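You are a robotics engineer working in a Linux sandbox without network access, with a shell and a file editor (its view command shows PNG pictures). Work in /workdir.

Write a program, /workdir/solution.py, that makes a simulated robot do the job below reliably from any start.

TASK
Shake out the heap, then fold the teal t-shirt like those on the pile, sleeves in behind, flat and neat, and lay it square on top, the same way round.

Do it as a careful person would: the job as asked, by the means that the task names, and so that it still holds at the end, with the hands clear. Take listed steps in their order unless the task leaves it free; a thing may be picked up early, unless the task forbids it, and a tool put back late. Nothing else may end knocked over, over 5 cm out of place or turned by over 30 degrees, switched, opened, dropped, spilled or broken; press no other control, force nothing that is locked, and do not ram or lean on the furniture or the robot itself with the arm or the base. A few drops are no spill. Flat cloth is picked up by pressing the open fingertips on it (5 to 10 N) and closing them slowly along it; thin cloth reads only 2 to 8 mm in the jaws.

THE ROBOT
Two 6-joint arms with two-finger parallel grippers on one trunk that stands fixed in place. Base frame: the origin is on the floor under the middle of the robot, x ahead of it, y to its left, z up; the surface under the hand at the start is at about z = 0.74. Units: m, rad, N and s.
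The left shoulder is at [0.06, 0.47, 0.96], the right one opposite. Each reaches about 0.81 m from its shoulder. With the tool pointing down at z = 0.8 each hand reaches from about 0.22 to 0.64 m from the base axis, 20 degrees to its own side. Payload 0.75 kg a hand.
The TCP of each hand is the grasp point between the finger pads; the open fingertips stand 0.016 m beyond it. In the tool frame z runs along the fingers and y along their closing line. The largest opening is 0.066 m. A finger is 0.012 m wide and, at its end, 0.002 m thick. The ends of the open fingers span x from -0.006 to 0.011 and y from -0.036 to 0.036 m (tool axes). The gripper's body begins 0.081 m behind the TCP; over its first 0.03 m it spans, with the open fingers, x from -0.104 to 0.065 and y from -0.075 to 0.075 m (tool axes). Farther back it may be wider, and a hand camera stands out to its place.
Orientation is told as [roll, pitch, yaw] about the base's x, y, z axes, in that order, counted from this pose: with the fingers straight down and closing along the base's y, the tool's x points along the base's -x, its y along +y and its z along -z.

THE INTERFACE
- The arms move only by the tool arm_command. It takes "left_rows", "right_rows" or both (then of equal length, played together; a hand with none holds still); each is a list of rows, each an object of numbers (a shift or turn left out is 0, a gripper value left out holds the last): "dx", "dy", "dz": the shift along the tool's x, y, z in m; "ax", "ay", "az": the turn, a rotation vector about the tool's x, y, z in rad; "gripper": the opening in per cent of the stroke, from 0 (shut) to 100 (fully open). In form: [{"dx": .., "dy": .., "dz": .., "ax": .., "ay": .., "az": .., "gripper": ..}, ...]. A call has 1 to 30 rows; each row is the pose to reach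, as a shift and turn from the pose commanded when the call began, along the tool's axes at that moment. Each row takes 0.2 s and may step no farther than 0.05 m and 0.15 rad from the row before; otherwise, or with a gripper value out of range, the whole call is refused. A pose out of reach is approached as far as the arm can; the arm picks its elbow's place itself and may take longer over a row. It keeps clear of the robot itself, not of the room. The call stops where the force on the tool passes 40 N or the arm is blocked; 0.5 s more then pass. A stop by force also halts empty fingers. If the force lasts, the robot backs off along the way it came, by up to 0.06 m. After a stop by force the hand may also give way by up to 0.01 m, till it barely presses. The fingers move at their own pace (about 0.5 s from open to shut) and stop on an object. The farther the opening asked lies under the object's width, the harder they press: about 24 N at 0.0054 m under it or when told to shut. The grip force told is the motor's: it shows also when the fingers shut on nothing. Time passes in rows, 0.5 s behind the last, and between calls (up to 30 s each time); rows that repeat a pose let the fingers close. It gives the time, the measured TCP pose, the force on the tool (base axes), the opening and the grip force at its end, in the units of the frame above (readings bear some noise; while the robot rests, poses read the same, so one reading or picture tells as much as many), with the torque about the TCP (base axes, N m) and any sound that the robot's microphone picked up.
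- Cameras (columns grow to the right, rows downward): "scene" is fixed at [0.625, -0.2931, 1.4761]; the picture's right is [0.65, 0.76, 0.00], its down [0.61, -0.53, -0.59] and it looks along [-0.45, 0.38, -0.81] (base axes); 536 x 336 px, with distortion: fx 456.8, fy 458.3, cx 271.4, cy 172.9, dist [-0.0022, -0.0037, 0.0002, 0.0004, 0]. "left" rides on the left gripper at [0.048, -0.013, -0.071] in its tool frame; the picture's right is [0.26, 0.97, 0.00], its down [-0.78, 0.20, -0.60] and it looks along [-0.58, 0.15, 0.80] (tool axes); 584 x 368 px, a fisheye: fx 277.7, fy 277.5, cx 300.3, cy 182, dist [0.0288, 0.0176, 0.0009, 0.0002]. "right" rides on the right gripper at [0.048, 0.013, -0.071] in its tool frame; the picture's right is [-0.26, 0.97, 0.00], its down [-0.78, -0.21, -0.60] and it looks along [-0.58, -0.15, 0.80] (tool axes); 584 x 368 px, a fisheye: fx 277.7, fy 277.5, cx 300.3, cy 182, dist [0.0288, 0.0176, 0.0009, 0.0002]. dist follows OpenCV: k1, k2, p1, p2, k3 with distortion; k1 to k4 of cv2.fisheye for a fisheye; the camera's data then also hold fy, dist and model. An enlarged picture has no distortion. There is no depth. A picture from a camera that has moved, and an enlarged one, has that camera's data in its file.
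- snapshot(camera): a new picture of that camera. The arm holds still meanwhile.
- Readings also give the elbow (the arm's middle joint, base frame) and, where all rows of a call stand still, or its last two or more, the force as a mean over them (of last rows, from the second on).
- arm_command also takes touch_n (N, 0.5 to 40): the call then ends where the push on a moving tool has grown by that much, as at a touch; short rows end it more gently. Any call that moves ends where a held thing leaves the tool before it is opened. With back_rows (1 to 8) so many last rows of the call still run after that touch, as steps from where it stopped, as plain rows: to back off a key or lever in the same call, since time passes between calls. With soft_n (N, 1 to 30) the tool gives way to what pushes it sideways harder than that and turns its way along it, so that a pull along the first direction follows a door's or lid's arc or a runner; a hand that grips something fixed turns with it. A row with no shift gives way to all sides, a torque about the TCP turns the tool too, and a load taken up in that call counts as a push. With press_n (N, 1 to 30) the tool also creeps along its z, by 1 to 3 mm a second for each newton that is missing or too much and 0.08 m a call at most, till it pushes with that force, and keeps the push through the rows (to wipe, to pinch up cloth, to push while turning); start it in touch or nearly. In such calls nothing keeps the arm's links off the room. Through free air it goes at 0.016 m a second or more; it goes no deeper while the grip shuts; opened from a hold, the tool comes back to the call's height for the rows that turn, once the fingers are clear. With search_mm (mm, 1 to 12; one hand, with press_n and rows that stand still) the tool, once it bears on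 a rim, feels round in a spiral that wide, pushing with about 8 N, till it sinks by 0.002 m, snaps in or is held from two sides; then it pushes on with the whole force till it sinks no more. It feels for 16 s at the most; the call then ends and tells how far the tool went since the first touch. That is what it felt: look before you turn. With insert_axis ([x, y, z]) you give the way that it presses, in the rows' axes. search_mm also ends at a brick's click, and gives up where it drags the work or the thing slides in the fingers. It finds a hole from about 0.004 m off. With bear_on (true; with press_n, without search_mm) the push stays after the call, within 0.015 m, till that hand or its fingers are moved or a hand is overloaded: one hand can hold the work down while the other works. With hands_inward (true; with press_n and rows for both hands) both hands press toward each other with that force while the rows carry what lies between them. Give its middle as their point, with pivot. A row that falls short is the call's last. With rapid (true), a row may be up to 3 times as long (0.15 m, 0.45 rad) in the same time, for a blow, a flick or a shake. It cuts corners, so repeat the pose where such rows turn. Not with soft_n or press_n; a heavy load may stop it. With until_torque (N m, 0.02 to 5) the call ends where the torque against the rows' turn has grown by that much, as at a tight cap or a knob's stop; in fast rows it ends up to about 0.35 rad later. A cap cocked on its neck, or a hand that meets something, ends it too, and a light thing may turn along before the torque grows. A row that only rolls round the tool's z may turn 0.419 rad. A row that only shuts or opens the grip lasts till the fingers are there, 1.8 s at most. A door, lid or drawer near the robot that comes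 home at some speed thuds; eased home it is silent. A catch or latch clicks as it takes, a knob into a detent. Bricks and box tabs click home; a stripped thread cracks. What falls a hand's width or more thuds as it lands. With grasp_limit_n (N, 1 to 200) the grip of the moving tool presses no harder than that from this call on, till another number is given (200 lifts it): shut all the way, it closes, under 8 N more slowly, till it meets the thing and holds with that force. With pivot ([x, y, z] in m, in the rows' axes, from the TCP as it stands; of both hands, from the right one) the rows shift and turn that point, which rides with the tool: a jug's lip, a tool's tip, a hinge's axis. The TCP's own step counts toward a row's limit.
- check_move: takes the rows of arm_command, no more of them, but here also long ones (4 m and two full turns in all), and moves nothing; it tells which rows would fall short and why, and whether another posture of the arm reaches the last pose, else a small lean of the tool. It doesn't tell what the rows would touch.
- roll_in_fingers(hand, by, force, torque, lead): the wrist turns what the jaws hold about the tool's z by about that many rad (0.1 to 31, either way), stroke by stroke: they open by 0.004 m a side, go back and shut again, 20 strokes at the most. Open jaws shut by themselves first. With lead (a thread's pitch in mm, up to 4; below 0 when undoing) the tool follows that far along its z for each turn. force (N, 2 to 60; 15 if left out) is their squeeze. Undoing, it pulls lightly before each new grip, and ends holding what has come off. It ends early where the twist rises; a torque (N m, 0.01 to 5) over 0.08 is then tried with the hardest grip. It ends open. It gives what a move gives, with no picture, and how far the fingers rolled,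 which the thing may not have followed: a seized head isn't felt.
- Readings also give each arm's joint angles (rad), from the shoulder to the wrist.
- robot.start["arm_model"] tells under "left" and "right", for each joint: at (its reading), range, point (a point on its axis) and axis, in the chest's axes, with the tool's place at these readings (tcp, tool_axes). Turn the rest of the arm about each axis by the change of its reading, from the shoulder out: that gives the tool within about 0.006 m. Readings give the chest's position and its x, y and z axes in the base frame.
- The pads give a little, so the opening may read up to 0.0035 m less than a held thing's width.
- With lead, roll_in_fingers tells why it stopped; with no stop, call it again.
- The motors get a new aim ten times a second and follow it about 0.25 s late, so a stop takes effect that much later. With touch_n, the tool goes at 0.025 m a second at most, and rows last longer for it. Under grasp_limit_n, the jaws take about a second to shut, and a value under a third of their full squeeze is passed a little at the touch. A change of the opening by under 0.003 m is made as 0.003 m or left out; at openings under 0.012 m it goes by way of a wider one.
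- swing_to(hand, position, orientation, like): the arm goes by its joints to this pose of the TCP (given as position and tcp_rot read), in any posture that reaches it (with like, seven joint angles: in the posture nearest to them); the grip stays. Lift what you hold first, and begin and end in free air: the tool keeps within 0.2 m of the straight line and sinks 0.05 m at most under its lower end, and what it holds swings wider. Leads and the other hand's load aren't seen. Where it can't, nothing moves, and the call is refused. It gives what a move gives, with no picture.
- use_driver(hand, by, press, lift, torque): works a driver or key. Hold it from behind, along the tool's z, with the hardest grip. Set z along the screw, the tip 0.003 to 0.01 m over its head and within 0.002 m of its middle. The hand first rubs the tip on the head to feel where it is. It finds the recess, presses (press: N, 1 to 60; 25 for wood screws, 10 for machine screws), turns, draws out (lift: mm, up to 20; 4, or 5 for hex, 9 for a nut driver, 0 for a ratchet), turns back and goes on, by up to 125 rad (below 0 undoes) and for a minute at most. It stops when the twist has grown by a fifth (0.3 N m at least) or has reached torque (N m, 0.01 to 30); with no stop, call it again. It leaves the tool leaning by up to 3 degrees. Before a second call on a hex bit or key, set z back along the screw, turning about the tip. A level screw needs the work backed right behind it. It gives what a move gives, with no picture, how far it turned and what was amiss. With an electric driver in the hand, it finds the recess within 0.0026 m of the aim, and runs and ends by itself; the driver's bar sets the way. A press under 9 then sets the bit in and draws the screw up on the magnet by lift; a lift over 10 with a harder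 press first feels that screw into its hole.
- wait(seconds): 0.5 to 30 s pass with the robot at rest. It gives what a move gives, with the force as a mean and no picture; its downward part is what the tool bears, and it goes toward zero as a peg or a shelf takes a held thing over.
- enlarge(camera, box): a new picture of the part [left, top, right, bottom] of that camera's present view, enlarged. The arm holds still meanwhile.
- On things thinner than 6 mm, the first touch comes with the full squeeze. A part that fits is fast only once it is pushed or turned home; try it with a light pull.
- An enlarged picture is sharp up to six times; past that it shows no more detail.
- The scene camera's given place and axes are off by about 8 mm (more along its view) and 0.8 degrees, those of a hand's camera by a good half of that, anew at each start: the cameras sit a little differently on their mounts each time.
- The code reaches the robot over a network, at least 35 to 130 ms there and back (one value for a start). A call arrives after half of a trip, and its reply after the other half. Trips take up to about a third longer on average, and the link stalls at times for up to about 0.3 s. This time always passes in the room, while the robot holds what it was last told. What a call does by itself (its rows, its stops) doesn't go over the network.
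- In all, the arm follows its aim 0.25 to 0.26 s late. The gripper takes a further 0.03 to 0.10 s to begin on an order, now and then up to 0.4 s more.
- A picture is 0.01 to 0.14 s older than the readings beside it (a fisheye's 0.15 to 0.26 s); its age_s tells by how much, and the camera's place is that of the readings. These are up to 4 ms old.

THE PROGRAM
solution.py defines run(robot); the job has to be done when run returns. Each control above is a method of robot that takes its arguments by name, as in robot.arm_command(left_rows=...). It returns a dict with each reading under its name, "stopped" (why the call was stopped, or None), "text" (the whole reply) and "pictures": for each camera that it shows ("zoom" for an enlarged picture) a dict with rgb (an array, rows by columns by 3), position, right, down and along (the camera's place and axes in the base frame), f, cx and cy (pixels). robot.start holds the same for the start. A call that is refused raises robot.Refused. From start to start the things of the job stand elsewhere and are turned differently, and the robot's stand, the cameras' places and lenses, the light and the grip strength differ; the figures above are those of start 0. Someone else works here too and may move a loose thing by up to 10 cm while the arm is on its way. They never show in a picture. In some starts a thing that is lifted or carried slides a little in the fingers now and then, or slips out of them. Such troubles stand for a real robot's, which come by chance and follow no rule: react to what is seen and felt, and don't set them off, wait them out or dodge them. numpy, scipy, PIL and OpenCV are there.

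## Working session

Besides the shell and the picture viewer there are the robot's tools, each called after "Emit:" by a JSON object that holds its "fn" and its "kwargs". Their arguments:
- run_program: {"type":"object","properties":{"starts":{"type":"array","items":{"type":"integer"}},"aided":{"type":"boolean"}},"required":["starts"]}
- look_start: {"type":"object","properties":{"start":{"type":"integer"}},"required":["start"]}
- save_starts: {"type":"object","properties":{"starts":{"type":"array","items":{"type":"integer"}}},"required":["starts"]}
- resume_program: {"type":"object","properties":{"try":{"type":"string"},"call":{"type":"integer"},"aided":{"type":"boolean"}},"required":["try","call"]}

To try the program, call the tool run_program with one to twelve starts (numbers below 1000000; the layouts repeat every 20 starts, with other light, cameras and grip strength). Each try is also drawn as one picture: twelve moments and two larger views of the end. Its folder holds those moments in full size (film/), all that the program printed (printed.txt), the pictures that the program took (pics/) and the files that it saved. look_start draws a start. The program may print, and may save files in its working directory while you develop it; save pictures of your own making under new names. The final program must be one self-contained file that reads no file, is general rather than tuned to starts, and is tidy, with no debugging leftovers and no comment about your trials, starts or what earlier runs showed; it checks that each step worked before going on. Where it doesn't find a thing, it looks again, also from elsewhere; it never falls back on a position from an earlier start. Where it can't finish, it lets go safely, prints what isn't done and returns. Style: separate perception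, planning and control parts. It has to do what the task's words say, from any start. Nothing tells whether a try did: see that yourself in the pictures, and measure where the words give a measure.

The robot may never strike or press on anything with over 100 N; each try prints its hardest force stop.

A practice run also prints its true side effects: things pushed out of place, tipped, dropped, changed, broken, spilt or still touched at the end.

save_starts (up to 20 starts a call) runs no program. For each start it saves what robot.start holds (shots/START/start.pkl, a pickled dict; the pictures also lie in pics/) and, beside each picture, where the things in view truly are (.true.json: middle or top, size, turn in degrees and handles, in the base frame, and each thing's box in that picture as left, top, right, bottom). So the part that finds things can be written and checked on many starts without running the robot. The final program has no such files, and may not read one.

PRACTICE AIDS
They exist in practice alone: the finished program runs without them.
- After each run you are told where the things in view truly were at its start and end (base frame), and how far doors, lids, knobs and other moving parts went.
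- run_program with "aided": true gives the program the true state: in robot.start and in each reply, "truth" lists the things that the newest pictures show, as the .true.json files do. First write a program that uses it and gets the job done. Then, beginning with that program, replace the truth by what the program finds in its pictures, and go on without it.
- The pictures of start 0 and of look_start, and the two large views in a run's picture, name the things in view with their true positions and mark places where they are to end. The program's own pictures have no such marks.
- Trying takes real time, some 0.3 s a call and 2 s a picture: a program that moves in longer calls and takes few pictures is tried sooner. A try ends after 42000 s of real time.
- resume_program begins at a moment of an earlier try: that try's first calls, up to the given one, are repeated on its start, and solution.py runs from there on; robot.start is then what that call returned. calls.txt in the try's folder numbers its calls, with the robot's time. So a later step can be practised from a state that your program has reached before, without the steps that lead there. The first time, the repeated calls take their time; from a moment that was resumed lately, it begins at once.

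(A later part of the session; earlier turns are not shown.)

```bash
cd /workdir && cat src/10_kin.py src/15_vision.py
```

```text
import contextlib

import cv2
import numpy as np
from scipy import ndimage
from scipy.optimize import least_squares
from scipy.spatial.transform import Rotation

TABLE_Z = 0.74
HANDS = ("left", "right")


class Trouble(Exception):
    """A step did not work out."""


# ======================================================================================
# Geometry and kinematics
# ======================================================================================

TOOL_DOWN = np.diag([-1.0, 1.0, -1.0])
TIP = 0.016  # the fingertips stand this far beyond the TCP
UP = np.array([0.0, 0.0, 1.0])


def unit(v):
    v = np.asarray(v, float)
    return v / max(np.linalg.norm(v), 1e-12)


def heading(v):
    return float(np.arctan2(v[1], v[0]))


def direction(angle):
    return np.array([np.cos(angle), np.sin(angle)])


def normal(v):
    """The plane vector v turned a quarter turn to the left."""
    return np.array([-v[1], v[0]])


def wrap(angle, period=2 * np.pi):
    return (angle + period / 2) % period - period / 2


def above(xy, height):
    return np.array([xy[0], xy[1], TABLE_Z + height])


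def rot_y(a):
    c, s = np.cos(a), np.sin(a)
    return np.array([[c, 0, s], [0, 1, 0], [-s, 0, c]])


def rot_z(a):
    c, s = np.cos(a), np.sin(a)
    return np.array([[c, -s, 0], [s, c, 0], [0, 0, 1]])


def rot_about(vector):
    return cv2.Rodrigues(np.asarray(vector, float))[0]


def rot_vector(matrix):
    return Rotation.from_matrix(matrix).as_rotvec()


def tool_axes(yaw, lean=0.0):
    """Fingers down, leaning toward the heading yaw, closing level and across it."""
    return rot_z(yaw) @ rot_y(-lean) @ TOOL_DOWN


class Linkage:
    """Kinematics of one arm. A pose is the place of the fingertips and the tool axes."""

    UPPER, CRANK, FOREARM, HAND = 0.3, 0.06, 0.3, 0.1997 + TIP
    JOINTS = [0, 1, 3, 4, 5, 6]  # the readings that belong to real joints
    LOW = np.array([-2.9, -1.7, 0.5, -2.6, 0.12, -2.95])
    HIGH = np.array([2.9, 1.19, 3.0, 2.6, 2.08, 2.95])

    def __init__(self, hand):
        self.sense = -1.0 if hand == "left" else 1.0
        self.shoulder = np.array([0.06, -0.47 * self.sense, 0.96])

    def frames(self, q):
        """Elbow, wrist, fingertips and tool axes at the joint angles q."""
        upper = rot_z(self.sense * q[0]) @ rot_y(q[1])
        elbow = self.shoulder + upper @ [self.CRANK, 0, self.UPPER]
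        fore = upper @ rot_y(q[2])
        wrist = elbow + fore[:, 2] * self.FOREARM
        axes = fore @ rot_z(self.sense * q[3]) @ rot_y(q[4]) @ rot_z(self.sense * q[5])
        return elbow, wrist, wrist + axes[:, 2] * self.HAND, axes

    def forward(self, q):
        return self.frames(q)[2:]

    def inverse(self, position, axes):
        w = position - axes[:, 2] * self.HAND - self.shoulder
        upper, crank = np.hypot(self.UPPER, self.CRANK), np.arctan2(self.CRANK, self.UPPER)
        cosine = (w @ w - upper ** 2 - self.FOREARM ** 2) / (2 * upper * self.FOREARM)
        bend = np.arccos(np.clip(cosine, -1, 1))
        rise = np.arctan2(np.hypot(w[0], w[1]), w[2]) - np.arctan2(
            self.FOREARM * np.sin(bend), upper + self.FOREARM * np.cos(bend))
        yaw = heading(w)
        m = (rot_z(yaw) @ rot_y(rise + bend)).T @ axes
        return np.array([self.sense * yaw, rise - crank, bend + crank,
                         self.sense * np.arctan2(m[1, 2], m[0, 2]),
                         np.arccos(np.clip(m[2, 2], -1, 1)),
                         self.sense * np.arctan2(m[2, 1], -m[2, 0])])

    def reaches(self, position, axes):
        q = self.inverse(position, axes)
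        return bool(np.all(q > self.LOW) and np.all(q < self.HIGH))

    def lean_to_reach(self, position, axes):
        """The tool axes, leaned away from the shoulder just as far as the position needs."""
        least_bend = self.LOW[2] + np.interp(position[2] - TABLE_Z, [0.1, 0.3], [0.0, 0.35])

        def stretched(candidate):
            q = self.inverse(position, candidate)
            return q[2] < least_bend or q[1] > self.HIGH[1] or q[4] > self.HIGH[4]

        if not stretched(axes):
            return axes
        outward = unit(position - self.shoulder)
        turn = unit(np.cross(axes[:, 2], outward)) * np.arccos(axes[:, 2] @ outward)
        low, high = 0.0, next((share for share in np.arange(0.1, 0.95, 0.1)
                               if not stretched(rot_about(turn * share) @ axes)), 0.7)
        for _ in range(8):
            middle = (low + high) / 2
            low, high = (middle, high) if stretched(rot_about(turn * middle) @ axes) else (low, middle)
        return rot_about(turn * high) @ axes

    def give(self, point):
        """How far the fingertips at this point of the table yield to each newton from below."""
        return 0.0042 * float(np.sum((point - self.shoulder[:2]) ** 2))

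    def sag(self, q):
        """How far the soft shoulder and elbow yield to the weight of the arm."""
        elbow, wrist, tip, _ = self.frames(q)
        outward = np.append(direction(self.sense * q[0]), 0)
        levers = np.array([(self.shoulder + elbow) / 2, (elbow + wrist) / 2,
                           wrist + 0.417 * (tip - wrist)]) @ outward
        weights = np.array([7.8, 5.9, 7.4])
        at_shoulder = weights @ (levers - self.shoulder @ outward)
        at_elbow = weights[1:] @ (levers[1:] - elbow @ outward)
        return np.array([0, 0.0034 * at_shoulder, 0.0022 * at_elbow, 0, 0, 0])


LINKAGE = {hand: Linkage(hand) for hand in HANDS}


# ======================================================================================
# Perception: cameras and their calibration
# ======================================================================================

class Grid:
    """A plan of the table as a picture: rows run toward the robot, columns to its right."""

    def __init__(self, x_range, y_range, step):
        self.corner, self.step = np.array([x_range[1], y_range[1]]), step
        rows, columns = (np.arange(round((b - a) / step)) for a, b in (x_range, y_range))
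        self.xy = (self.corner - step * np.stack(np.meshgrid(rows, columns, indexing="ij"), -1))
        self.shape = self.xy.shape[:2]

    def cells(self, xy):
        return (self.corner - np.asarray(xy)) / self.step

    def points(self, cells):
        return self.corner - np.asarray(cells) * self.step

    def sample(self, values, xy, order=1):
        cells = np.moveaxis(self.cells(xy), -1, 0)
        return ndimage.map_coordinates(values, cells, order=order, mode="nearest")

    def fill(self, polygon):
        mask = np.zeros(self.shape, np.uint8)
        cv2.fillPoly(mask, [np.round(self.cells(polygon)[:, ::-1] * 16).astype(np.int32)], 1, shift=4)
        return mask > 0

    def outline(self, mask):
        contours = cv2.findContours(mask.astype(np.uint8), cv2.RETR_EXTERNAL, cv2.CHAIN_APPROX_NONE)[0]
        return self.points(max(contours, key=cv2.contourArea)[:, 0, ::-1])

    def disc(self, radius):
        size = 2 * max(1, round(radius / self.step)) + 1
        return cv2.getStructuringElement(cv2.MORPH_ELLIPSE, (size, size))

    def morph(self, mask, operation, radius):
        return cv2.morphologyEx(mask.astype(np.uint8), operation, self.disc(radius)) > 0

    def area(self, mask):
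        return float(np.sum(mask)) * self.step ** 2


class View:
    """A picture of a hand camera with the place it was taken from."""

    def __init__(self, hand, joints, picture):
        self.hand, self.joints, self.rgb = hand, joints, np.array(picture["rgb"], np.uint8)
        self.focal = np.array([picture["f"], picture.get("fy", picture["f"])])
        self.centre = np.array([picture["cx"], picture["cy"]])
        self.fisheye = picture.get("model") == "fisheye"
        self.distortion = np.array(picture["dist"][:4]) if self.fisheye else None
        u, _, v = np.linalg.svd(np.stack([picture[k] for k in ("right", "down", "along")], 1))
        self.position, self.axes = np.array(picture["position"]), u @ v
        tip, tool = LINKAGE[hand].forward(joints)
        self.in_tool = tool.T @ (self.position - tip), tool.T @ self.axes
        self.clear = np.ones(self.rgb.shape[:2], np.uint8)  # 0 where the fingers hide the room

    def place(self, offsets, mount):
        tip, tool = LINKAGE[self.hand].forward(self.joints + offsets)
        self.position = tip + tool @ (self.in_tool[0] + mount[3:])
        self.axes = tool @ rot_about(mount[:3]) @ self.in_tool[1]

    def spread(self, angle):
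        return 1 + angle ** 2 * np.polyval(self.distortion[::-1], angle ** 2)

    def project(self, points):
        local = ((points - self.position) @ self.axes).astype(np.float32)
        off_axis = np.hypot(local[..., 0], local[..., 1]) + 1e-9
        angle = np.minimum(np.arctan2(off_axis, local[..., 2]), 1.45)
        radius = angle * self.spread(angle) if self.fisheye else np.tan(angle)
        return (local[..., :2] * (radius / off_axis)[..., None] * self.focal + self.centre).astype(np.float32)

    def rays(self, pixels):
        """Directions of the pixels in the camera's own axes."""
        flat = (np.asarray(pixels, float) - self.centre) / self.focal
        radius = np.linalg.norm(flat, axis=-1) + 1e-12
        angle = np.arctan(radius)
        for _ in range(8 if self.fisheye else 0):
            angle = radius / self.spread(angle)
        return np.concatenate([flat * (np.sin(angle) / radius)[..., None], np.cos(angle)[..., None]], -1)

    def box_around(self, points):
        """The part of the picture that shows the points: left, top, right, bottom."""
        pixels, size = self.project(points), self.rgb.shape[1::-1]
        return [int(v) for corner in (pixels.min(0), pixels.max(0)) for v in np.clip(corner, 0, size)]

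    def share_clear(self, other):
        """Takes over what the fingers hide from another picture taken at the same place."""
        pixels = np.dstack(np.meshgrid(*map(np.arange, self.rgb.shape[1::-1])))
        there = other.project(self.position + self.rays(pixels) @ self.axes.T)
        self.clear = cv2.remap(other.clear, there, None, cv2.INTER_NEAREST)
        self.clear[[0, 1, -2, -1]] = self.clear[:, [0, 1, -2, -1]] = 0

    def plan(self, grid, height):
        """The picture laid on a level above the table: its colours and detail (pixels a metre)."""
        points = np.dstack([grid.xy, np.full(grid.shape, TABLE_Z + height)])
        pixels = self.project(points)
        seen = cv2.remap(self.clear, pixels, None, cv2.INTER_NEAREST)
        sight = points - self.position
        detail = seen * self.focal[0] * -sight[..., 2] / np.sum(sight ** 2, -1)
        return cv2.remap(self.rgb, pixels, None, cv2.INTER_CUBIC), detail.astype(np.float32)


def clear_of_fingers(views):
    """The pixels that the open fingers leave free: those that are bright in many of the views."""
    brightness = np.percentile([view.rgb.max(-1) for view in views], 70, axis=0)
    bright = (brightness > 0.5 * np.percentile(brightness, 85)).astype(np.uint8)
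    bright = cv2.morphologyEx(bright, cv2.MORPH_OPEN, np.ones((5, 5), np.uint8))
    labels = ndimage.label(bright)[0]
    largest = labels == np.argmax(np.bincount(labels[labels > 0]))
    return cv2.erode(ndimage.binary_fill_holes(largest).astype(np.uint8), np.ones((7, 7), np.uint8),
                     borderValue=0)


class Texture:
    """The fine markings of the table and of what lies on it, as one view shows them from above."""

    GRID = Grid((0.2, 1.1), (-0.7, 0.7), 0.002)
    HALF = 10  # half the side of a patch, in cells

    def __init__(self, view):
        self.view = view
        colours, detail = view.plan(self.GRID, 0.0)
        seen = (detail > 150).astype(np.float32)
        shades = np.log(colours.astype(np.float32) + 12)
        mean = cv2.GaussianBlur(shades * seen[..., None], (0, 0), 6) / (
            cv2.GaussianBlur(seen, (0, 0), 6)[..., None] + 1e-3)
        self.relief = ((cv2.GaussianBlur(shades, (0, 0), 1.2) - mean) * seen[..., None]).astype(np.float16)
        side = 2 * self.HALF + 1
        self.inside = cv2.erode(seen.astype(np.uint8), np.ones((side, side), np.uint8), borderValue=0)
        grey = self.relief.astype(np.float32).sum(-1)
        strengths = np.sort(cv2.cornerEigenValsAndVecs(grey, 9, 3)[..., :2], -1)
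        distinct = (strengths[..., 0] > 0.12 * strengths[..., 1]) & (strengths[..., 0] > 1e-4)
        marks = cv2.goodFeaturesToTrack(grey, 70, 5e-4, 12, blockSize=9,
                                        mask=self.inside * distinct.astype(np.uint8))
        self.marks = [] if marks is None else marks[:, 0].astype(int)
        wood = is_wood(colours).astype(np.float32)
        self.on_wood = cv2.blur(wood, (side, side)) > 0.7

    def ray(self, cell):
        return self.view.rays(self.view.project(above(self.GRID.points(cell), 0.0)))

    def matches(self, other, reach):
        """For marks found again in the other view: both rays, and whether the mark is on the table."""
        half, found = self.HALF, []
        for x, y in self.marks:
            left, top = max(0, x - reach - half), max(0, y - reach - half)
            window = np.s_[top:y + reach + half + 1, left:x + reach + half + 1]
            inside = other.inside[window][half:-half, half:-half]
            if not inside.any():
                continue
            patch = self.relief[y - half:y + half + 1, x - half:x + half + 1]
            score = inside * cv2.matchTemplate(other.relief[window].astype(np.float32),
                                               patch.astype(np.float32), cv2.TM_CCOEFF_NORMED)
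            _, best, _, (i, j) = cv2.minMaxLoc(score)
            if best < 0.75 or min(i, j) < 1 or inside[j - 1:j + 2, i - 1:i + 2].sum() < 9:
                continue
            fine = [(c - a) / (2 * (2 * b - a - c) + 1e-6)
                    for a, b, c in (score[j - 1:j + 2, i], score[j, i - 1:i + 2])]
            score[max(0, j - 5):j + 6, max(0, i - 5):i + 6] = 0
            if score.max() < best - 0.1:
                cell = [top + half + j + fine[0], left + half + i + fine[1]]
                found.append([*self.ray([y, x]), *other.ray(cell), self.on_wood[y, x]])
        return found


def common_marks(views, reach):
    """Rows of two view numbers, the rays of one mark in both, and whether it is on the table."""
    textures = [Texture(view) for view in views]
    return np.array([[i, j, *match] for j, b in enumerate(textures) for i, a in enumerate(textures[:j])
                     for match in a.matches(b, reach)])


def calibrate(views):
    """Joint offsets and camera mount of each arm that make the views agree, and the share that do."""
    spread = np.tile([0.012, 0.012, 0.012, 0.04, 0.025, 0.04] + [0.005] * 3 + [0.004] * 3, 2)

    def split(values):
        return {hand: (part[:6], part[6:]) for hand, part in zip(HANDS, values.reshape(2, 12))}

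    def disagreement(values):
        errors = split(values)
        for view in views:
            view.place(*errors[view.hand])
        positions = np.array([view.position for view in views])
        axes = np.array([view.axes for view in views])
        spots, slopes, ranges = [], [], []
        for index, rays in ((pairs[:, 0], matches[:, :3]), (pairs[:, 1], matches[:, 3:6])):
            sight = np.einsum("nij,nj->ni", axes[index], rays)
            length = (TABLE_Z - positions[index, 2]) / sight[:, 2]
            spots.append(positions[index, :2] + sight[:, :2] * length[:, None])
            slopes.append(sight[:, :2] / sight[:, 2:])
            ranges.append(-length / sight[:, 2])
        gap = (spots[0] - spots[1]) * (2 * views[0].focal[0] / (ranges[0] + ranges[1]))[:, None]
        parallax = slopes[0] - slopes[1]
        parallax /= np.linalg.norm(parallax, axis=1, keepdims=True) + 1e-9
        return np.array([gap[:, 0] * parallax[:, 1] - gap[:, 1] * parallax[:, 0],
                         np.sum(gap * parallax, 1) * matches[:, 6]])

    values = np.zeros(24)
    for reach, tolerances in ((45, (12, 6, 3, 2)), (14, (2, 1, 0.7))):
        found = common_marks(views, reach)
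        if len(found) < 40:
            return split(values), 0.0
        pairs, matches = found[:, :2].astype(int), found[:, 2:]
        for tolerance in np.repeat(tolerances, 3):
            weights = 1 / np.sqrt(tolerance ** 2 + np.sum(disagreement(values) ** 2, 0))
            values = least_squares(lambda v: np.append(disagreement(v) * weights, v / spread),
                                   values, x_scale=spread, max_nfev=3).x
        agreeing = np.mean(np.hypot(*disagreement(values)) < 2)
    return split(values), float(agreeing)


def is_teal(rgb):
    red, green, blue = np.moveaxis(rgb.astype(np.float32), -1, 0)
    return np.minimum(green, 1.15 * blue) > 1.25 * red + 3


def is_wood(rgb):
    red, green, blue = np.moveaxis(rgb.astype(np.float32), -1, 0)
    return (red > 1.22 * blue) & (green > 0.68 * red) & (red > 0.92 * green) & (red > 50)
```

```bash
cd /workdir && cat src/20_shirt.py
```

```text
# ======================================================================================
# Perception: the pile and the shirt
# ======================================================================================

TABLE = Grid((0.15, 0.95), (-0.68, 0.56), 0.002)
SIDES = (1, -1)  # left and right of a heading


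class Frame:
    """A place on the table with a heading. Its coordinates run ahead and to the left."""

    def __init__(self, origin, angle):
        self.origin, self.angle = np.array(origin, float), float(wrap(angle))
        self.axes = np.array([direction(angle), normal(direction(angle))])

    def world(self, local):
        return self.origin + np.asarray(local, float) @ self.axes

    def local(self, world):
        return (np.asarray(world, float) - self.origin) @ self.axes.T


class Block(Frame):
    """A folded shirt or a pile of them, heading the way of its collar."""

    def __init__(self, origin, angle, length, width, height=0.0):
        super().__init__(origin, angle)
        self.length, self.width, self.height = length, width, height

    def corners(self, margin=0.0):
        half = np.array([self.length, self.width]) / 2 + margin
        return self.world(half * [[1, 1], [1, -1], [-1, -1], [-1, 1]])

    def clearance(self, points):
        """How far the points lie outside the edges; negative inside."""
        beyond = np.abs(self.local(points)) - np.array([self.length, self.width]) / 2
        return np.linalg.norm(np.maximum(beyond, 0), axis=-1) + np.minimum(beyond.max(-1), 0)


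def resample(polyline, step):
    run = np.append(0, np.cumsum(np.linalg.norm(np.diff(polyline, axis=0), axis=1)))
    return np.stack([np.interp(np.arange(0, run[-1], step), run, column) for column in polyline.T], 1)


def teal_cells(views, grid, height):
    """The cells that are teal in every view that sees them, on a level above the table."""
    teal, seen = np.ones(grid.shape, bool), np.zeros(grid.shape, bool)
    for view in views:
        colours, detail = view.plan(grid, height)
        teal &= is_teal(cv2.GaussianBlur(colours, (0, 0), 1)) | (detail <= 0)
        seen |= detail > 0
    return teal & seen


def regions(grid, cells, smallest=0.008):
    """The connected regions of some size, with their holes filled, the largest first."""
    solid = grid.morph(ndimage.binary_fill_holes(grid.morph(cells, cv2.MORPH_CLOSE, 0.002)), cv2.MORPH_OPEN, 0.005)
    labels, count = ndimage.label(solid)
    found = [labels == label for label in range(1, count + 1)]
    return sorted((region for region in found if grid.area(region) > smallest), key=lambda r: -r.sum())


class Cloth:
    """A region of teal cloth with its outline, which runs anticlockwise, and its print."""

    STEP = 0.002

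    def __init__(self, grid, region, teal):
        self.grid, self.region = grid, region
        self.area, self.centre = grid.area(region), grid.xy[region].mean(0)
        rough = ndimage.gaussian_filter1d(grid.outline(region), 0.002 / grid.step, axis=0, mode="wrap")
        if cv2.contourArea(rough.astype(np.float32), oriented=True) < 0:
            rough = rough[::-1]
        self.outline = resample(np.vstack([rough, rough[:1]]), self.STEP)
        self.depth = grid.step * (ndimage.distance_transform_edt(region) - ndimage.distance_transform_edt(~region))
        self.printed = grid.xy[grid.morph(~teal & (self.depth > 0.006), cv2.MORPH_OPEN, 0.003)]
        self.print_area = len(self.printed) * grid.step ** 2

    def extreme(self, way):
        return self.outline[np.argmax(self.outline @ way)]

    def farthest_from(self, point):
        return self.outline[np.argmax(np.linalg.norm(self.outline - point, axis=1))]

    def edge_grip(self, point, inside=0.013, onward=0.0):
        """A place to pinch just inside the outline, so far on from where it passes nearest to the point."""
        index = np.argmin(np.linalg.norm(self.outline - point, axis=1)) + round(onward / self.STEP)
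        return self.inset(self.outline[index % len(self.outline)], inside)

    def fit(self, pattern, start):
        """The frame near the start in which the pattern follows the outline best."""
        values = least_squares(lambda v: self.gaps(Frame(v[:2], v[2]), pattern), [*start.origin, start.angle],
                               loss="cauchy", f_scale=0.008, x_scale=[1, 1, 5], max_nfev=25).x
        return Frame(values[:2], values[2])

    def gaps(self, frame, points):
        return self.grid.sample(self.depth, frame.world(points))

    def tips(self):
        """The corners that stand out of the outline, the sharpest first."""
        disc = self.grid.disc(0.035).astype(np.float32)
        cover = cv2.filter2D(self.region.astype(np.float32), -1, disc / disc.sum(), borderType=cv2.BORDER_CONSTANT)
        share = self.grid.sample(cover, self.outline)
        found = np.flatnonzero((share == ndimage.minimum_filter1d(share, 41, mode="wrap")) & (share < 0.44))
        return self.outline[found[np.argsort(share[found])]]

    def covers(self, polygon):
        """The share of the polygon that lies under the cloth."""
        within = self.grid.area(self.region & self.grid.fill(polygon))
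        return within / cv2.contourArea(polygon.astype(np.float32))

    def inset(self, point, distance):
        """The point moved from the outline into the cloth around it."""
        cells = self.grid.xy[self.region]
        near = cells[np.linalg.norm(cells - point, axis=1) < 0.04]
        return point + distance * unit(near.mean(0) - point)

    def as_block(self, collar_way):
        """The rectangle that the outline follows, heading as near to collar_way as it can."""
        centre, _, degrees = cv2.minAreaRect(self.outline.astype(np.float32) * 1000)
        angle = heading(collar_way) + wrap(np.radians(degrees) - heading(collar_way), np.pi / 2)
        start = [*np.array(centre) / 1000, angle, *np.ptp(Frame((0, 0), angle).local(self.outline), axis=0)]
        fit = least_squares(lambda v: Block(v[:2], *v[2:]).clearance(self.outline), start,
                            loss="cauchy", f_scale=0.005).x
        peaks = Frame(fit[:2], fit[2]).local(self.outline)[:, 0].max() - fit[3] / 2
        return Block(fit[:2] + direction(fit[2]) * peaks / 2, fit[2], fit[3] + peaks, fit[4])

    def edges(self, frame, start, end):
        """How far to the left of the frame's axis its two edges lie between two places along it."""
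        ahead, left = frame.local(self.grid.xy[self.region]).T
        slices = [left[np.abs(ahead - place) < 0.003] for place in np.linspace(start, end, 5)]
        slices = [part for part in slices if len(part)] or [np.zeros(1)]
        return {side: side * float(np.median([np.max(side * part) for part in slices])) for side in SIDES}


def height_of(views, point):
    """The height above the table at which two views agree on the markings about the point."""
    grid = Grid(point[0] + np.array([-0.05, 0.05]), point[1] + np.array([-0.05, 0.05]), 0.002)
    heights = np.arange(0.0, 0.13, 0.002)
    return float(heights[np.argmax([
        cv2.matchTemplate(*(view.plan(grid, height)[0] for view in views[:2]), cv2.TM_CCOEFF_NORMED)[0, 0]
        for height in heights])])


def find_pile(views, known=None):
    """The pile of folded shirts where it lies free, else None; with known, the one like it."""
    teal = teal_cells(views, TABLE, known.height if known else 0.03)
    found = []
    for region in regions(TABLE, teal, 0.02):
        cloth = Cloth(TABLE, region, teal)
        if cloth.print_area < 0.0008:
            continue
        pile = cloth.as_block(cloth.centre - cloth.printed.mean(0))
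        misfit = np.percentile(np.abs(pile.clearance(cloth.outline)), 70)
        if known is None and misfit < 0.01:
            pile.height = height_of(views, cloth.printed.mean(0))
            found.append((misfit, pile))
        elif misfit < 0.01 and max(abs(pile.length - known.length), abs(pile.width - known.width)) < 0.015:
            pile.height = known.height
            found.append((np.linalg.norm(pile.origin - known.origin), pile))
    score, pile = min(found, key=lambda item: item[0], default=(np.inf, None))
    return pile if score < 0.15 else None


def find_cloth(views, grid, height, pile=None):
    """The largest region of teal cloth, beside the pile if that is given, or None."""
    teal = teal_cells(views, grid, height)
    found = regions(grid, teal & ~grid.fill(pile.corners(0.015)) if pile else teal)
    return Cloth(grid, found[0], teal) if found else None


# The flat shirt, from the middle between the collar's peaks: ahead is where the collar points.
NECKLINE = np.array([[-0.008, 0.0], [-0.007, 0.025], [-0.003, 0.044], [0.0, 0.052], [-0.016, 0.064]])
SHOULDER = np.array([[-0.016, 0.064], [-0.046, 0.132]])
ARMHOLE = np.array([[-0.052, 0.132], [-0.085, 0.128], [-0.122, 0.131], [-0.157, 0.142]])
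BACK_COLLAR = np.array([[-0.022, 0.0], [-0.021, 0.025], [-0.017, 0.045]])
FRONT_COLLAR = np.array([[-0.062, 0.0], [-0.058, 0.022], [-0.047, 0.042], [-0.03, 0.055]])
SIDE = np.array([[-0.22, 0.158], [-0.42, 0.155]])
HEM = np.array([[-0.43, 0.0], [-0.43, 0.135]])
CUFF = np.array([[-0.113, 0.234], [-0.191, 0.181]])
SLEEVE = np.vstack([[-0.075, 0.175], CUFF, [-0.175, 0.165]])
CHEST = np.array([-0.16, 0.0])


def on_side(part, side):
    return np.asarray(part) * [1, side]


def both_sides(part, step):
    return np.vstack([resample(on_side(part, side), step) for side in SIDES])


class Stitching:
    """How much each spot of the cloth looks like a seam, for each way that it may run."""

    WAYS = 12

    def __init__(self, views, cloth):
        self.grid = cloth.grid
        inner = (cloth.depth > 0.003).astype(np.float32)
        rows, columns = self.grid.step * np.mgrid[-22:23, -22:23]
        strength = np.zeros((self.WAYS, *self.grid.shape), np.float32)
        for view in views:
            colours, detail = view.plan(self.grid, 0.005)
            valid = inner * cv2.erode((is_teal(colours) & (detail > 0)).astype(np.uint8), np.ones((5, 5), np.uint8))
            if valid.sum() < 1000:
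                continue
            shade = np.log(colours[..., 1:].sum(-1, dtype=np.float32) + 8)
            mean = cv2.GaussianBlur(shade * valid, (0, 0), 2.5) / (cv2.GaussianBlur(valid, (0, 0), 2.5) + 1e-3)
            relief = np.clip(shade - mean, -0.05, 0.05) * valid
            waves = []
            for way in map(direction, np.arange(self.WAYS) * np.pi / self.WAYS):
                along, across = rows * way[0] + columns * way[1], columns * way[0] - rows * way[1]
                kernel = np.exp(-(along / 0.011) ** 2 - (across / 0.006) ** 2 + 2j * np.pi * across / 0.0055)
                waves.append(np.hypot(*(cv2.filter2D(relief, -1, part) for part in (kernel.real, kernel.imag))))
            strength = np.maximum(strength, waves / np.median(np.array(waves)[:, valid > 0]))
        self.seam = np.array([cv2.dilate(np.clip((s - 3) / 3, 0, 1), self.grid.disc(0.005)) for s in strength])

    def along(self, curves):
        """The share of each curve (its points along the last axis but one) that follows a seam."""
        steps = np.gradient(curves, axis=-2)
        ways = np.round(np.arctan2(steps[..., 1], steps[..., 0]) * self.WAYS / np.pi).astype(int) % self.WAYS
        cells = np.clip(np.round(self.grid.cells(curves)).astype(int), 0, np.array(self.grid.shape) - 1)
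        return self.seam[ways, cells[..., 0], cells[..., 1]].mean(-1)


def fit_pattern(pattern, pieces):
    """Lays the pattern on each piece: a function that carries other points along, turns, misfits."""
    model, data = pattern @ [1, 1j], pieces @ [1, 1j]
    middle, middles = model.mean(), data.mean(1, keepdims=True)
    turns = np.exp(1j * np.angle((data - middles) @ np.conj(model - middle)))[:, None]

    def carry(points):
        moved = middles + turns * (points @ [1, 1j] - middle)
        return np.stack([moved.real, moved.imag], -1)

    return carry, np.angle(turns[:, 0]), np.sqrt(np.mean(np.sum((carry(pattern) - pieces) ** 2, -1), 1))


class Yoke(Frame):
    """The stretch of the outline that looks most like the collar between both shoulders."""

    def __init__(self, cloth, stitching):
        outline, count = cloth.outline, len(cloth.outline)
        half = resample(np.vstack([NECKLINE, SHOULDER[1:]]), cloth.STEP)

        def fit(indices):
            pattern = half[np.abs(indices)] * np.stack([np.ones(len(indices)), np.sign(indices)], 1)
            return fit_pattern(pattern, outline[(np.arange(count)[:, None] + indices) % count])

        carry, angles, misfit = fit(np.arange(-40, 41))
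        back, front = (np.mean([stitching.along(carry(resample(on_side(collar, side), 0.004))) for side in SIDES], 0)
                       for collar in (BACK_COLLAR, FRONT_COLLAR))
        terms = {"neck": np.clip(1.5 - misfit / 0.004, -1, 1), "collar": np.maximum(back, front)}
        for side in SIDES:
            carry_side, side_angles, side_misfit = fit(side * np.arange(34, len(half)))
            armhole = resample(on_side(ARMHOLE, side), 0.004)
            terms["armhole", side] = np.max([stitching.along(carry_side(armhole + [0, shift] + np.outer(
                armhole[:, 0] - armhole[0, 0], [0, slant]))) for shift in (-0.016, -0.008, 0, 0.008)
                for slant in (-0.3, -0.15, 0, 0.15, 0.3)], 0)
            terms["shoulder", side] = -np.clip((wrap(side_angles - angles) / 0.7) ** 2
                                               + (side_misfit / 0.008) ** 2, 0, 0.7)
        scores = sum(terms.values())
        best = int(np.argmax(scores))
        super().__init__(carry(np.zeros((1, 2)))[best, 0], angles[best])
        self.score, self.scores, self.terms = float(scores[best]), scores, {k: v[best] for k, v in terms.items()}
        self.front_collar, self.back_collar = front[best], back[best]
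        self.shoulders = [cloth.edge_grip(outline[(best + side * 68) % count]) for side in SIDES]


class Flat(Frame):
    """The flat shirt's pattern laid over the cloth, and how well each of its edges is met."""

    PARTS = {"shoulders": np.vstack([NECKLINE, SHOULDER[1:]]), "sides": SIDE, "hem": HEM}

    def __init__(self, cloth, stitching, headings):
        parts = {name: both_sides(part, 0.01) for name, part in self.PARTS.items()}
        pattern = np.vstack(list(parts.values()))

        def seams(frame):
            return np.mean([max(stitching.along(frame.world(resample(on_side(ARMHOLE, side), 0.004) + [0, shift]))
                                for shift in (-0.016, -0.008, 0, 0.008, 0.016)) for side in SIDES])

        fits = [cloth.fit(pattern, Frame(cloth.centre + 0.21 * direction(angle), angle)) for angle in headings]
        best = max(fits, key=lambda f: np.mean(1 / (1 + (cloth.gaps(f, pattern) / 0.01) ** 2)) + 0.3 * seams(f))
        super().__init__(best.origin, best.angle)
        self.met = {name: float(np.mean(np.abs(cloth.gaps(best, points)) < 0.015)) for name, points in parts.items()}
        self.seams = float(seams(best))
        corners = [cloth.extreme(self.axes.T @ [-1, side]) for side in SIDES]
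        self.hem_width = float(np.linalg.norm(corners[0] - corners[1]))
        self.hem = [corner + self.axes.T @ [0.012, -0.015 * side] for corner, side in zip(corners, SIDES)]
        self.shoulders = [cloth.edge_grip(self.world([-0.04, 0.124 * side])) for side in SIDES]


def follow_side(cloth, frame, side):
    """The flat shirt's frame as its unfolded side now shows it."""
    return cloth.fit(np.vstack([resample(on_side(part, side), 0.01) for part in Flat.PARTS.values()]), frame)


def follow_collar(cloth, frame):
    """The flat shirt's frame, turned about the hem to where the peaks of the collar now lie."""
    ahead, left = frame.local(cloth.outline).T
    middle = np.mean([cloth.outline[np.argmax(np.where(np.abs(left - 0.052 * side) < 0.022, ahead, -1))]
                      for side in SIDES], 0)
    if np.linalg.norm(middle - frame.origin) > 0.025:
        return frame
    return Frame(middle, heading(middle - frame.world(HEM[0])))


class Shirt:
    """What one look tells of the unfolded shirt; laid_to is where its collar was laid to point, if it was."""

    def __init__(self, views, cloth, laid_to=None):
        stitching = Stitching(views, cloth)
        as_laid = laid_to is not None and cloth.area > 0.092
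        self.cloth, self.yoke = cloth, Yoke(cloth, stitching)
        self.flat = Flat(cloth, stitching, [laid_to] if as_laid else np.arange(12) * np.pi / 6)
        self.lies_flat = as_laid or (cloth.area > 0.105 and self.flat.met["sides"] > 0.7 and self.flat.seams > 0.3)
        self.shows_hem = self.lies_flat and 0.19 < self.flat.hem_width < 0.33
        self.shows_yoke = cloth.area > 0.055 and self.yoke.score > 1.75
        self.frame = self.flat if self.lies_flat else self.yoke
        on_chest = np.sum(np.linalg.norm(cloth.printed - self.frame.world(CHEST), axis=1) < 0.07)
        self.face_up = on_chest * cloth.grid.step ** 2 > 0.0012 or (
            not self.lies_flat and self.yoke.front_collar > self.yoke.back_collar)

    def hem_is_straight(self):
        return self.shows_hem and self.flat.hem_width > 0.255 and min(self.flat.met["hem"], self.flat.met["sides"]) > 0.85

    def is_smooth(self, edges=0.85, shoulders=0.7):
        """Whether it lies face down with its collar out, its edges in place and no sleeve on its back."""
        met, yoke = self.flat.met, self.yoke
        flipped = any(self.sleeve_out(side) < 0.03 and yoke.terms["armhole", side] < 0.4 for side in SIDES)
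        return (self.shows_hem and not self.face_up and self.flat.hem_width > 0.245 and not flipped
                and self.shows_yoke and np.linalg.norm(yoke.origin - self.flat.origin) < 0.035
                and min(met["sides"], met["hem"]) > edges and met["shoulders"] > shoulders)

    def sleeve_out(self, side):
        """The share of the sleeve's place that it fills."""
        return self.cloth.covers(self.flat.world(on_side(SLEEVE, side)))


class Packet(Block):
    """The folded shirt as it shows from above."""

    def __init__(self, cloth, collar_way):
        block = cloth.as_block(collar_way)
        super().__init__(block.origin, block.angle, block.length, block.width)
        self.cloth = cloth
        self.fill = cloth.area / (self.length * self.width)
        self.sticks_out = float(self.clearance(cloth.outline).max())
        self.print_offset = abs(self.local(cloth.printed.mean(0))[1]) if cloth.print_area > 0.001 else np.inf

    def overhang(self, pile):
        """How far its edges lie from those of the pile, at the most."""
        return float(np.abs(pile.local(self.corners()) - pile.local(pile.corners())).max())
```

```bash
cd /workdir && cat src/30_plan.py
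```

```text
# ======================================================================================
# Planning
# ======================================================================================

TABLE_EDGE = 0.235  # no hand works nearer to the robot than this
HANGS = {"ends": 0.29, "shoulders": 0.375, "hem": 0.415}  # how far the shirt hangs from each hold
OUTER = {"left": 1, "right": -1}  # each hand's own side, as the robot faces


def parked(hand):
    return np.array([0.3, 0.45 * OUTER[hand], 1.12]), tool_axes(0.0)


def distance_from_shoulder(hand, point):
    return float(np.linalg.norm(np.asarray(point)[:2] - LINKAGE[hand].shoulder[:2]))


def outward(hand, point):
    return heading(np.asarray(point)[:2] - LINKAGE[hand].shoulder[:2])


def pinch_pose(hand, point, yaw, height=0.0):
    """(yaw, axes) that reach the point with both fingertips level, as near to yaw as can be, or None."""
    tip, leans = above(point, height), np.arange(0.0, 0.76, 0.05)
    choices = [(abs(turn) + 0.6 * abs(lean), yaw + turn, lean)
               for turn in np.arange(-1.5, 1.51, 0.15) for lean in np.append(leans, -leans[1:14])]
    for _, turned, lean in sorted(choices):
        axes = tool_axes(turned, lean)
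        wrist = tip - axes[:, 2] * Linkage.HAND
        if wrist[0] > TABLE_EDGE and LINKAGE[hand].reaches(tip - 0.008 * UP, axes):
            return turned, axes
    return None


def grip_for_turn(hand, start, end, turn):
    """The pinch at start that can be turned and set down at end with the least twist and strain."""
    def cost(grip):
        last = pinch_pose(hand, end, grip[0] + turn) or (outward(hand, end), TOOL_DOWN)
        wrists = np.array([grip[0] - outward(hand, start), last[0] - outward(hand, end)])
        leans = np.arccos(np.clip([-grip[1][2, 2], -last[1][2, 2]], -1, 1))
        return abs(last[0] - grip[0] - turn) + 0.3 * leans.sum() + 0.12 * wrists @ wrists

    grips = (pinch_pose(hand, start, outward(hand, start) + yaw) for yaw in np.arange(-1.8, 1.9, 0.3))
    return min(filter(None, grips), key=cost, default=None)


def can_pinch(hand, point, pile):
    return (point[0] > TABLE_EDGE + 0.008 and distance_from_shoulder(hand, point) < 0.716
            and pile.clearance(point) > 0.024)


def pinchable_near(hand, point, cloth, pile, within):
    """The spot of cloth nearest to the point that the hand can pinch, or None."""
    spots = cloth.grid.xy[cloth.depth > 0.008][::3]
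    spots = np.vstack([point, spots[np.linalg.norm(spots - point, axis=1) < within]])
    return next((spot for spot in spots[np.argsort(np.linalg.norm(spots - point, axis=1))]
                 if can_pinch(hand, spot, pile)), None)


def free_lane(pile):
    """How far to the left the table is free of the pile."""
    return float(np.clip(pile.corners()[:, 1].min() - 0.035, 0.05, 0.15))


def choose_site(pile):
    """Where to spread the shirt, collar to the robot: in reach, clear of the pile, turned like it."""
    left_edge = resample(np.array([[-0.06, -0.18], [-0.113, -0.234], [-0.19, -0.19], [-0.2, -0.16], [-0.43, -0.15]]), 0.01)

    def cost(site):
        reach = max(distance_from_shoulder(hand, site.world([-0.385, -0.05 * OUTER[hand]])) for hand in HANDS)
        room = pile.clearance(site.world(left_edge)).min()
        turn = wrap(site.angle - np.pi)
        return (30 * max(0, reach - 0.715) + 10 * max(0, 0.028 - room) + reach
                + 0.2 * abs(turn - 0.4 * pile.angle) + 0.5 * turn ** 2)

    return min((Frame((TABLE_EDGE + 0.05 * abs(turn), y), np.pi + turn) for y in np.arange(-0.2, 0.05, 0.005)
                for turn in np.arange(-0.3, 0.31, 0.02)), key=cost)


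def facing(points):
    """The heading of one who holds the two points, the left one in the left hand."""
    return wrap(heading(points["left"] - points["right"]) - np.pi / 2)


def line_points(centre, angle, span):
    return {hand: np.asarray(centre) + OUTER[hand] * span / 2 * normal(direction(angle)) for hand in HANDS}


class Lay:
    """A two-handed lay: where to take the shirt, and where the line between the hands comes down.

    The hands end facing angle; they come down forward (lead 1) or backward (lead -1), the shirt trailing.
    """

    def __init__(self, hold, points, centre, angle, lead):
        self.hold, self.points, self.centre, self.angle, self.lead = hold, points, np.array(centre), angle, lead
        self.first_angle = facing(points)
        self.collar = None if hold == "ends" else angle + (0 if (hold, lead) == ("shoulders", 1) else np.pi)
        self.span = float(np.linalg.norm(points["left"] - points["right"]))
        ends = line_points(centre, angle, self.span)
        self.grips = {hand: grip_for_turn(hand, points[hand], ends[hand], angle - self.first_angle) for hand in HANDS}

    def poses(self, centre, angle, height):
        return {hand: (above(point, height), tool_axes(self.grips[hand][0] + angle - self.first_angle))
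                for hand, point in line_points(centre, angle, self.span).items()}

    def lift(self):
        """Waypoints from the table to where the shirt hangs free."""
        start = np.mean(list(self.points.values()), 0)
        hang = np.array([0.43, np.clip(self.centre[1], -0.2, -0.06)])
        angle = float(np.clip(self.angle, -0.6, 0.6))
        top = max(HANGS[self.hold], 0.36) + 0.09
        return [self.poses(start + share * (hang - start), self.first_angle + share * (angle - self.first_angle), height)
                for share, height in ((0.05, 0.06), (0.55, 0.62 * top), (1.0, top))]

    def descent(self):
        """Waypoints that set the free end on the table and roll the shirt out from there."""
        way, hang = self.lead * direction(self.angle), HANGS[self.hold]
        run = hang - 0.035
        return [self.poses(self.centre - way * back, self.angle, height) for back, height in (
            (run, hang + 0.035), (run, hang - 0.012), (run - 0.06, hang - 0.085), (0.015, 0.03))]

    def landing(self):
        """Where and how each hand sets its grip down."""
        ends = {}
        for hand, point in line_points(self.centre, self.angle, self.span).items():
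            yaw = self.grips[hand][0] + self.angle - self.first_angle
            ends[hand] = point, (pinch_pose(hand, point, yaw) or (yaw, tool_axes(yaw)))[1]
        return ends

    def left_at(self):
        """Where the grips come to lie, left and right of the way that the hands came down."""
        return [line_points(self.centre, self.angle, self.span)[hand] for hand in HANDS[::self.lead]]


def share_out(places, left_side, cloth, pile):
    """Gives each hand one of two places (left and right of the shirt's heading), or None if it can't be."""
    points = {hand: pinchable_near(hand, places[SIDES.index(left_side * OUTER[hand])], cloth, pile, 0.025)
              for hand in HANDS}
    if any(point is None for point in points.values()) or abs(facing(points)) > 1.9:
        return None
    return points


def plan_lay(shirt, pile, last):
    """The lay after the last one that brings the shirt nearer to lying face down at the site, or None."""
    site, cloth, held = choose_site(pile), shirt.cloth, last and last.hold
    angle = wrap(site.angle - np.pi)
    proper = 1 if shirt.face_up else -1  # the side that the left hand holds to lay it out as wanted
    if shirt.hem_is_straight() if held == "hem" else shirt.shows_hem:
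        points = share_out(shirt.flat.hem, proper, cloth, pile)
        if points and abs(facing(points)) < 1.2:
            return Lay("hem", points, site.world([-0.415, 0]), angle, 1)
    if not (shirt.lies_flat or (shirt.shows_yoke and held != "shoulders")):
        return None
    if shirt.shows_yoke:
        shoulders = shirt.yoke.shoulders
    else:
        shoulders = [cloth.edge_grip(point) for point in last.left_at()] if held == "shoulders" else shirt.flat.shoulders
    forward, backward = (site.world([-0.4, 0]), angle, 1), (site.world([-0.05, 0]), angle, -1)
    if points := share_out(shoulders, proper, cloth, pile):
        return Lay("shoulders", points, *(forward if shirt.face_up else backward))
    if points := share_out(shoulders, -proper, cloth, pile):
        if facing(points) < -1.1:
            return Lay("shoulders", points, *(backward if shirt.face_up else forward))
        return Lay("shoulders", points, (0.4, min(free_lane(pile) - 0.05, 0.04)), 1.5, 1)  # to change hands there
    return None


def plan_diagonal(cloth, head, pile):
    """The lay by both ends of a shirt that was drawn out long from its head, or None if it is too short."""
    tail = cloth.farthest_from(head)
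    head = cloth.farthest_from(tail)
    points = {hand: pinchable_near(hand, cloth.edge_grip(end), cloth, pile, 0.025)
              for hand, end in zip(HANDS, (tail, head))}
    if np.linalg.norm(tail - head) < 0.38 or any(point is None for point in points.values()):
        return None
    return Lay("ends", points, (0.55, free_lane(pile) - 0.24), 0.0, 1)


def plan_hang(cloth, held, pile):
    """Up to three tips to hang the shirt from, the best first: sharp ones, away from where it was held."""
    tips = list(cloth.tips())
    if len(held) == 1:
        far = np.linalg.norm(cloth.farthest_from(held[0]) - held[0])
        tips.sort(key=lambda tip: np.linalg.norm(tip - held[0]) < far - 0.03)
    tips.sort(key=lambda tip: any(np.linalg.norm(tip - point) < 0.08 for point in held))
    return [point for point in map(cloth.edge_grip, tips) if can_pinch("right", point, pile)][:3]


class Stroke:
    """One hand pinches the cloth, leads it through (point, height) waypoints and combs it as it lets go."""

    def __init__(self, hand, start, frame, waypoints, comb=0.0):
        self.hand, self.start, self.waypoints, self.comb = hand, start, waypoints, comb
        self.end, self.last = waypoints[-1]
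        first = pinch_pose(hand, start, wrap(frame.angle, np.pi))
        final = first and pinch_pose(hand, self.end, first[0], self.last + 0.01)
        if final is None:
            raise Trouble("a side of the shirt is out of reach")
        self.axes = first[1], final[1]

    def over(self):
        turn, length = rot_vector(self.axes[0].T @ self.axes[1]), np.linalg.norm(self.end - self.start) + 1e-6
        return [(above(point, height), self.axes[0] @ rot_about(turn * min(1, np.linalg.norm(point - self.start) / length)))
                for point, height in self.waypoints]

    def off(self):
        way = unit(self.end - self.start)
        return [(above(self.end + way * run, height), self.axes[1]) for run, height in (
            (0.003, self.last - 0.002), (self.comb + 0.005, self.last - 0.003), (self.comb + 0.01, 0.08))]


def low_arc(start, end, top, last):
    """Waypoints that roll an edge over, low above the cloth."""
    length = np.linalg.norm(end - start)
    return [(start + unit(end - start) * run, height) for run, height in (
        (0.007, 0.02), (min(0.03, 0.25 * length), 0.8 * top), (min(0.065, 0.5 * length), top),
        (length - min(0.035, 0.25 * length), 0.85 * top), (length - 0.005, last))]


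def hand_for(side):
    """The hand for a side of the shirt whose collar points to the robot."""
    return "right" if side == 1 else "left"


VARIANT = {"trail_at": 0.145, "trail_top": 0.1, "trail_to": 0.055, "flank_at": -0.385, "cuff": 0.0, "depth": 0.02}


def side_grip(cloth, side, point, pile):
    spot = pinchable_near(hand_for(side), point, cloth, pile, 0.03)
    if spot is None:
        raise Trouble("a side of the shirt is out of reach")
    return spot


def cuff_corner(cloth, frame, side):
    """The outermost corner of a sleeve."""
    local = frame.local(cloth.outline)
    return cloth.outline[np.argmax(np.where(np.abs(local[:, 0] + 0.11) < 0.065, local @ [0.36, side], -1))]


def plan_trail(cloth, frame, side, pile):
    """Lifts a shoulder till its sleeve hangs free and brings it down inward: the sleeve trails out straight."""
    at, top, to = VARIANT["trail_at"], VARIANT["trail_top"], VARIANT["trail_to"]
    start = side_grip(cloth, side, cloth.edge_grip(frame.world([-0.05, at * side]), 0.01), pile)
    path = [(-0.065, at - 0.012, 0.03), (-0.09, at - 0.012, top), (-0.078, 0.35 * at + 0.65 * to, 0.55 * top), (-0.065, to, 0.025)]
    return Stroke(hand_for(side), start, frame,
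                  [(frame.world([ahead, left * side]), height) for ahead, left, height in path])


def plan_pull(cloth, frame, side, pile):
    """Draws a trailed sleeve out to its place by the cuff."""
    start = side_grip(cloth, side, cloth.edge_grip(cuff_corner(cloth, frame, side), 0.008), pile)
    end = frame.world([-0.11, 0.223 * side])
    return Stroke(hand_for(side), start, frame, [(start + share * (end - start), height) for share, height in (
        (0.1, 0.02), (0.4, 0.035), (0.8, 0.03), (1.0, 0.015))])


def plan_flank(cloth, frame, side, pile):
    """Rolls the lower flank of one side onto the back, as near to the hem as the hand reaches."""
    for ahead in np.arange(VARIANT["flank_at"], -0.3, 0.005):
        edges = cloth.edges(frame, ahead - 0.005, ahead + 0.005)
        middle, left = (edges[1] + edges[-1]) / 2, edges[side] - 0.008 * side
        start, end = frame.world([ahead, left]), frame.world([ahead, 2 * middle + side * (pile.width + 0.01) - left])
        if distance_from_shoulder(hand_for(side), end) < 0.716:
            with contextlib.suppress(Trouble):
                return Stroke(hand_for(side), start, frame, low_arc(start, end, 0.04, 0.015), 0.006)
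    raise Trouble("a side of the shirt is out of reach")


def plan_sleeve(cloth, frame, side, pile):
    """Rolls the shoulder and sleeve of one side onto the back."""
    start = side_grip(cloth, side, cloth.edge_grip(cuff_corner(cloth, frame, side), 0.011, VARIANT["cuff"] * side), pile)
    ahead, left = frame.local(start)
    end = frame.world([ahead + 0.015, side * (pile.width + 0.032) - left])
    return Stroke(hand_for(side), start, frame, low_arc(start, end, 0.06, 0.025), 0.022)


class Strip(Frame):
    """The shirt with both sides folded in: its middle line, from the collar, and its widths."""

    PLACES = {"shoulders": (-0.06, -0.11), "middle": (-0.19, -0.25), "hem": (-0.35, -0.4)}

    def __init__(self, cloth, flat):
        self.edges = {name: cloth.edges(flat, *place) for name, place in self.PLACES.items()}
        self.widths = {name: edges[1] - edges[-1] for name, edges in self.edges.items()}
        slope, offset = np.polyfit([np.mean(place) for place in self.PLACES.values()],
                                   [(edges[1] + edges[-1]) / 2 for edges in self.edges.values()], 1)
        ahead = flat.local(cloth.outline)[:, 0]
        super().__init__(flat.world([ahead.max(), offset]), flat.angle + np.arctan(slope))
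        self.length = float(np.ptp(ahead))


class Halving:
    """Both hands lift the shoulders and lay them over on the hem."""

    def __init__(self, cloth, strip):
        self.strip = strip
        edges, turn = cloth.edges(strip, -0.06, -0.04), wrap(strip.angle - np.pi)
        self.half = {hand: abs(edges[-OUTER[hand]]) - 0.014 for hand in HANDS}
        # The wrists lean away from each other, and from the robot's own body.
        self.axes = {hand: tool_axes(-OUTER[hand] * (np.pi / 2 + max(0.2, -OUTER[hand] * turn)), 0.5) for hand in HANDS}

    def poses(self, keys, spread=0.01):
        return {hand: [(above(self.strip.world([-back, -OUTER[hand] * (self.half[hand] + spread)]), height),
                        self.axes[hand]) for back, height in keys] for hand in HANDS}

    def approach(self):
        return self.poses([(0.08, 0.14)], 0.04)

    def grips(self):
        return {hand: (path[0][0][:2], path[0][1]) for hand, path in self.poses([(0.042, 0.0)], 0.0).items()}

    def up(self):
        return self.poses([(0.048, 0.03), (0.05, 0.1), (0.055, 0.2)])

    def over(self):
        return self.poses([(0.14, 0.19), (0.25, 0.12), (0.323, 0.055), (0.349, 0.035)])

    def off(self):
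        return self.poses([(0.352, 0.032), (0.374, 0.03), (0.379, 0.09)])

    def away(self):
        return self.poses([(0.27, 0.2)], 0.1)


def clamp_axes(hand, toward, tilt):
    """Fingers toward a heading, tilted from the vertical, one jaw over the other."""
    return rot_z(toward) @ rot_y(-tilt) @ rot_z(OUTER[hand] * np.pi / 2) @ TOOL_DOWN


class Carry:
    """Both hands clamp the sides of the folded shirt and carry it level onto the pile."""

    OPENING = 0.06

    def __init__(self, packet, pile):
        self.packet, self.pile, self.depth = packet, pile, VARIANT["depth"]
        self.shift = pile.world([0.005, 0]) - packet.origin
        self.turn = wrap(pile.angle - packet.angle)
        self.toward, self.edges = {"left": -np.pi / 2}, {}
        choices = [(3 * max(0, -0.02 - ahead) + 0.1 * abs(toward - 1.5) + 0.05 * tilt, ahead, toward, tilt)
                   for ahead in (-0.015, -0.03, -0.045, -0.06) for toward in np.arange(0.9, 2.0, 0.15)
                   for tilt in (0.8, 0.9, 1.0)]
        best = None
        for cost, ahead, toward, tilt in sorted(choices):
            self.aim(ahead, toward, tilt)
            self.share = self.right_reach()
            cost += 8 * (1 - self.share) * np.linalg.norm(self.shift)
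            best = min(best or (np.inf,), (cost, ahead, toward, tilt, self.share))
        self.aim(*best[1:4])
        self.share = best[4]

    def aim(self, ahead, toward, tilt):
        self.toward["right"], self.last_tilt = toward, {"left": 0.85, "right": tilt}
        for hand, place in (("left", -0.3 * ahead - 0.008), ("right", ahead)):
            if (hand, place) not in self.edges:
                self.edges[hand, place] = self.packet.cloth.edges(self.packet, place - 0.015, place + 0.015)[OUTER[hand]]
            self.edges[hand] = np.array([place, self.edges[hand, place]])
        behind = self.packet.world(self.edges["left"] + [0, 0.125])
        self.first_tilt = {"left": 0.78 if self.pile.clearance(behind) > 0.025 else 0.66, "right": 0.78}

    def jaws(self, hand, inside, height, opening):
        """The pose with the lower fingertip so far inside the edge and so high."""
        toward, tilt = self.toward[hand], self.first_tilt[hand]
        middle = self.edges[hand] + direction(toward) * (inside + opening / 2 * np.cos(tilt))
        return (above(self.packet.world(middle), height + opening / 2 * np.sin(tilt)),
                clamp_axes(hand, self.packet.angle + toward, tilt))

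    def pose(self, hand, share, height, tilt=None):
        """The pose of a hand when the shirt has come this share of the way."""
        frame = Frame(self.packet.origin + share * self.shift, self.packet.angle + share * self.turn)
        held = self.edges[hand] + direction(self.toward[hand]) * (self.depth - 0.003)
        return (above(frame.world(held), height),
                clamp_axes(hand, frame.angle + self.toward[hand], tilt or self.last_tilt[hand]))

    def right_reach(self):
        """The share of the way that the right hand can go with its wrist well bent."""
        linkage, reached = LINKAGE["right"], 0.0
        if not linkage.reaches(*self.jaws("right", -0.02, -0.002, self.OPENING)):
            return reached
        for share in np.append(np.arange(0.2, 0.71, 0.1), np.arange(0.74, 1.001, 0.02)):
            poses = [self.pose("right", share, self.pile.height + rise) for rise in (0.02, 0.06)]
            if not all(linkage.reaches(*pose) and linkage.inverse(*pose)[4] > 0.22 for pose in poses):
                break
            reached = share
        return reached

    def together(self):
        top = self.pile.height
        return {hand: [self.pose(hand, 0.0, 0.035, self.first_tilt[hand]), self.pose(hand, 0.04, top + 0.05, 0.85)]
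                + [self.pose(hand, share * self.share, top + 0.065) for share in (0.25, 0.6, 0.97)]
                + [self.pose(hand, self.share, top + 0.024)] for hand in HANDS}

    def alone(self):
        """The left hand draws the shirt the rest of the way."""
        top = self.pile.height
        return [self.pose("left", share, top + rise) for share, rise in (
            (0.8 * self.share + 0.2, 0.05), (1.0, 0.04), (1.0, 0.024))]

    def withdrawal(self, hand, share):
        tip, axes = self.pose(hand, share, self.pile.height + 0.024)
        back = -unit(axes[:, 2] * [1, 1, 0])
        return [(tip + back * run + UP * rise, axes) for run, rise in ((0, 0.004), (0.002, 0.005), (0.04, 0.015), (0.08, 0.07))]
```

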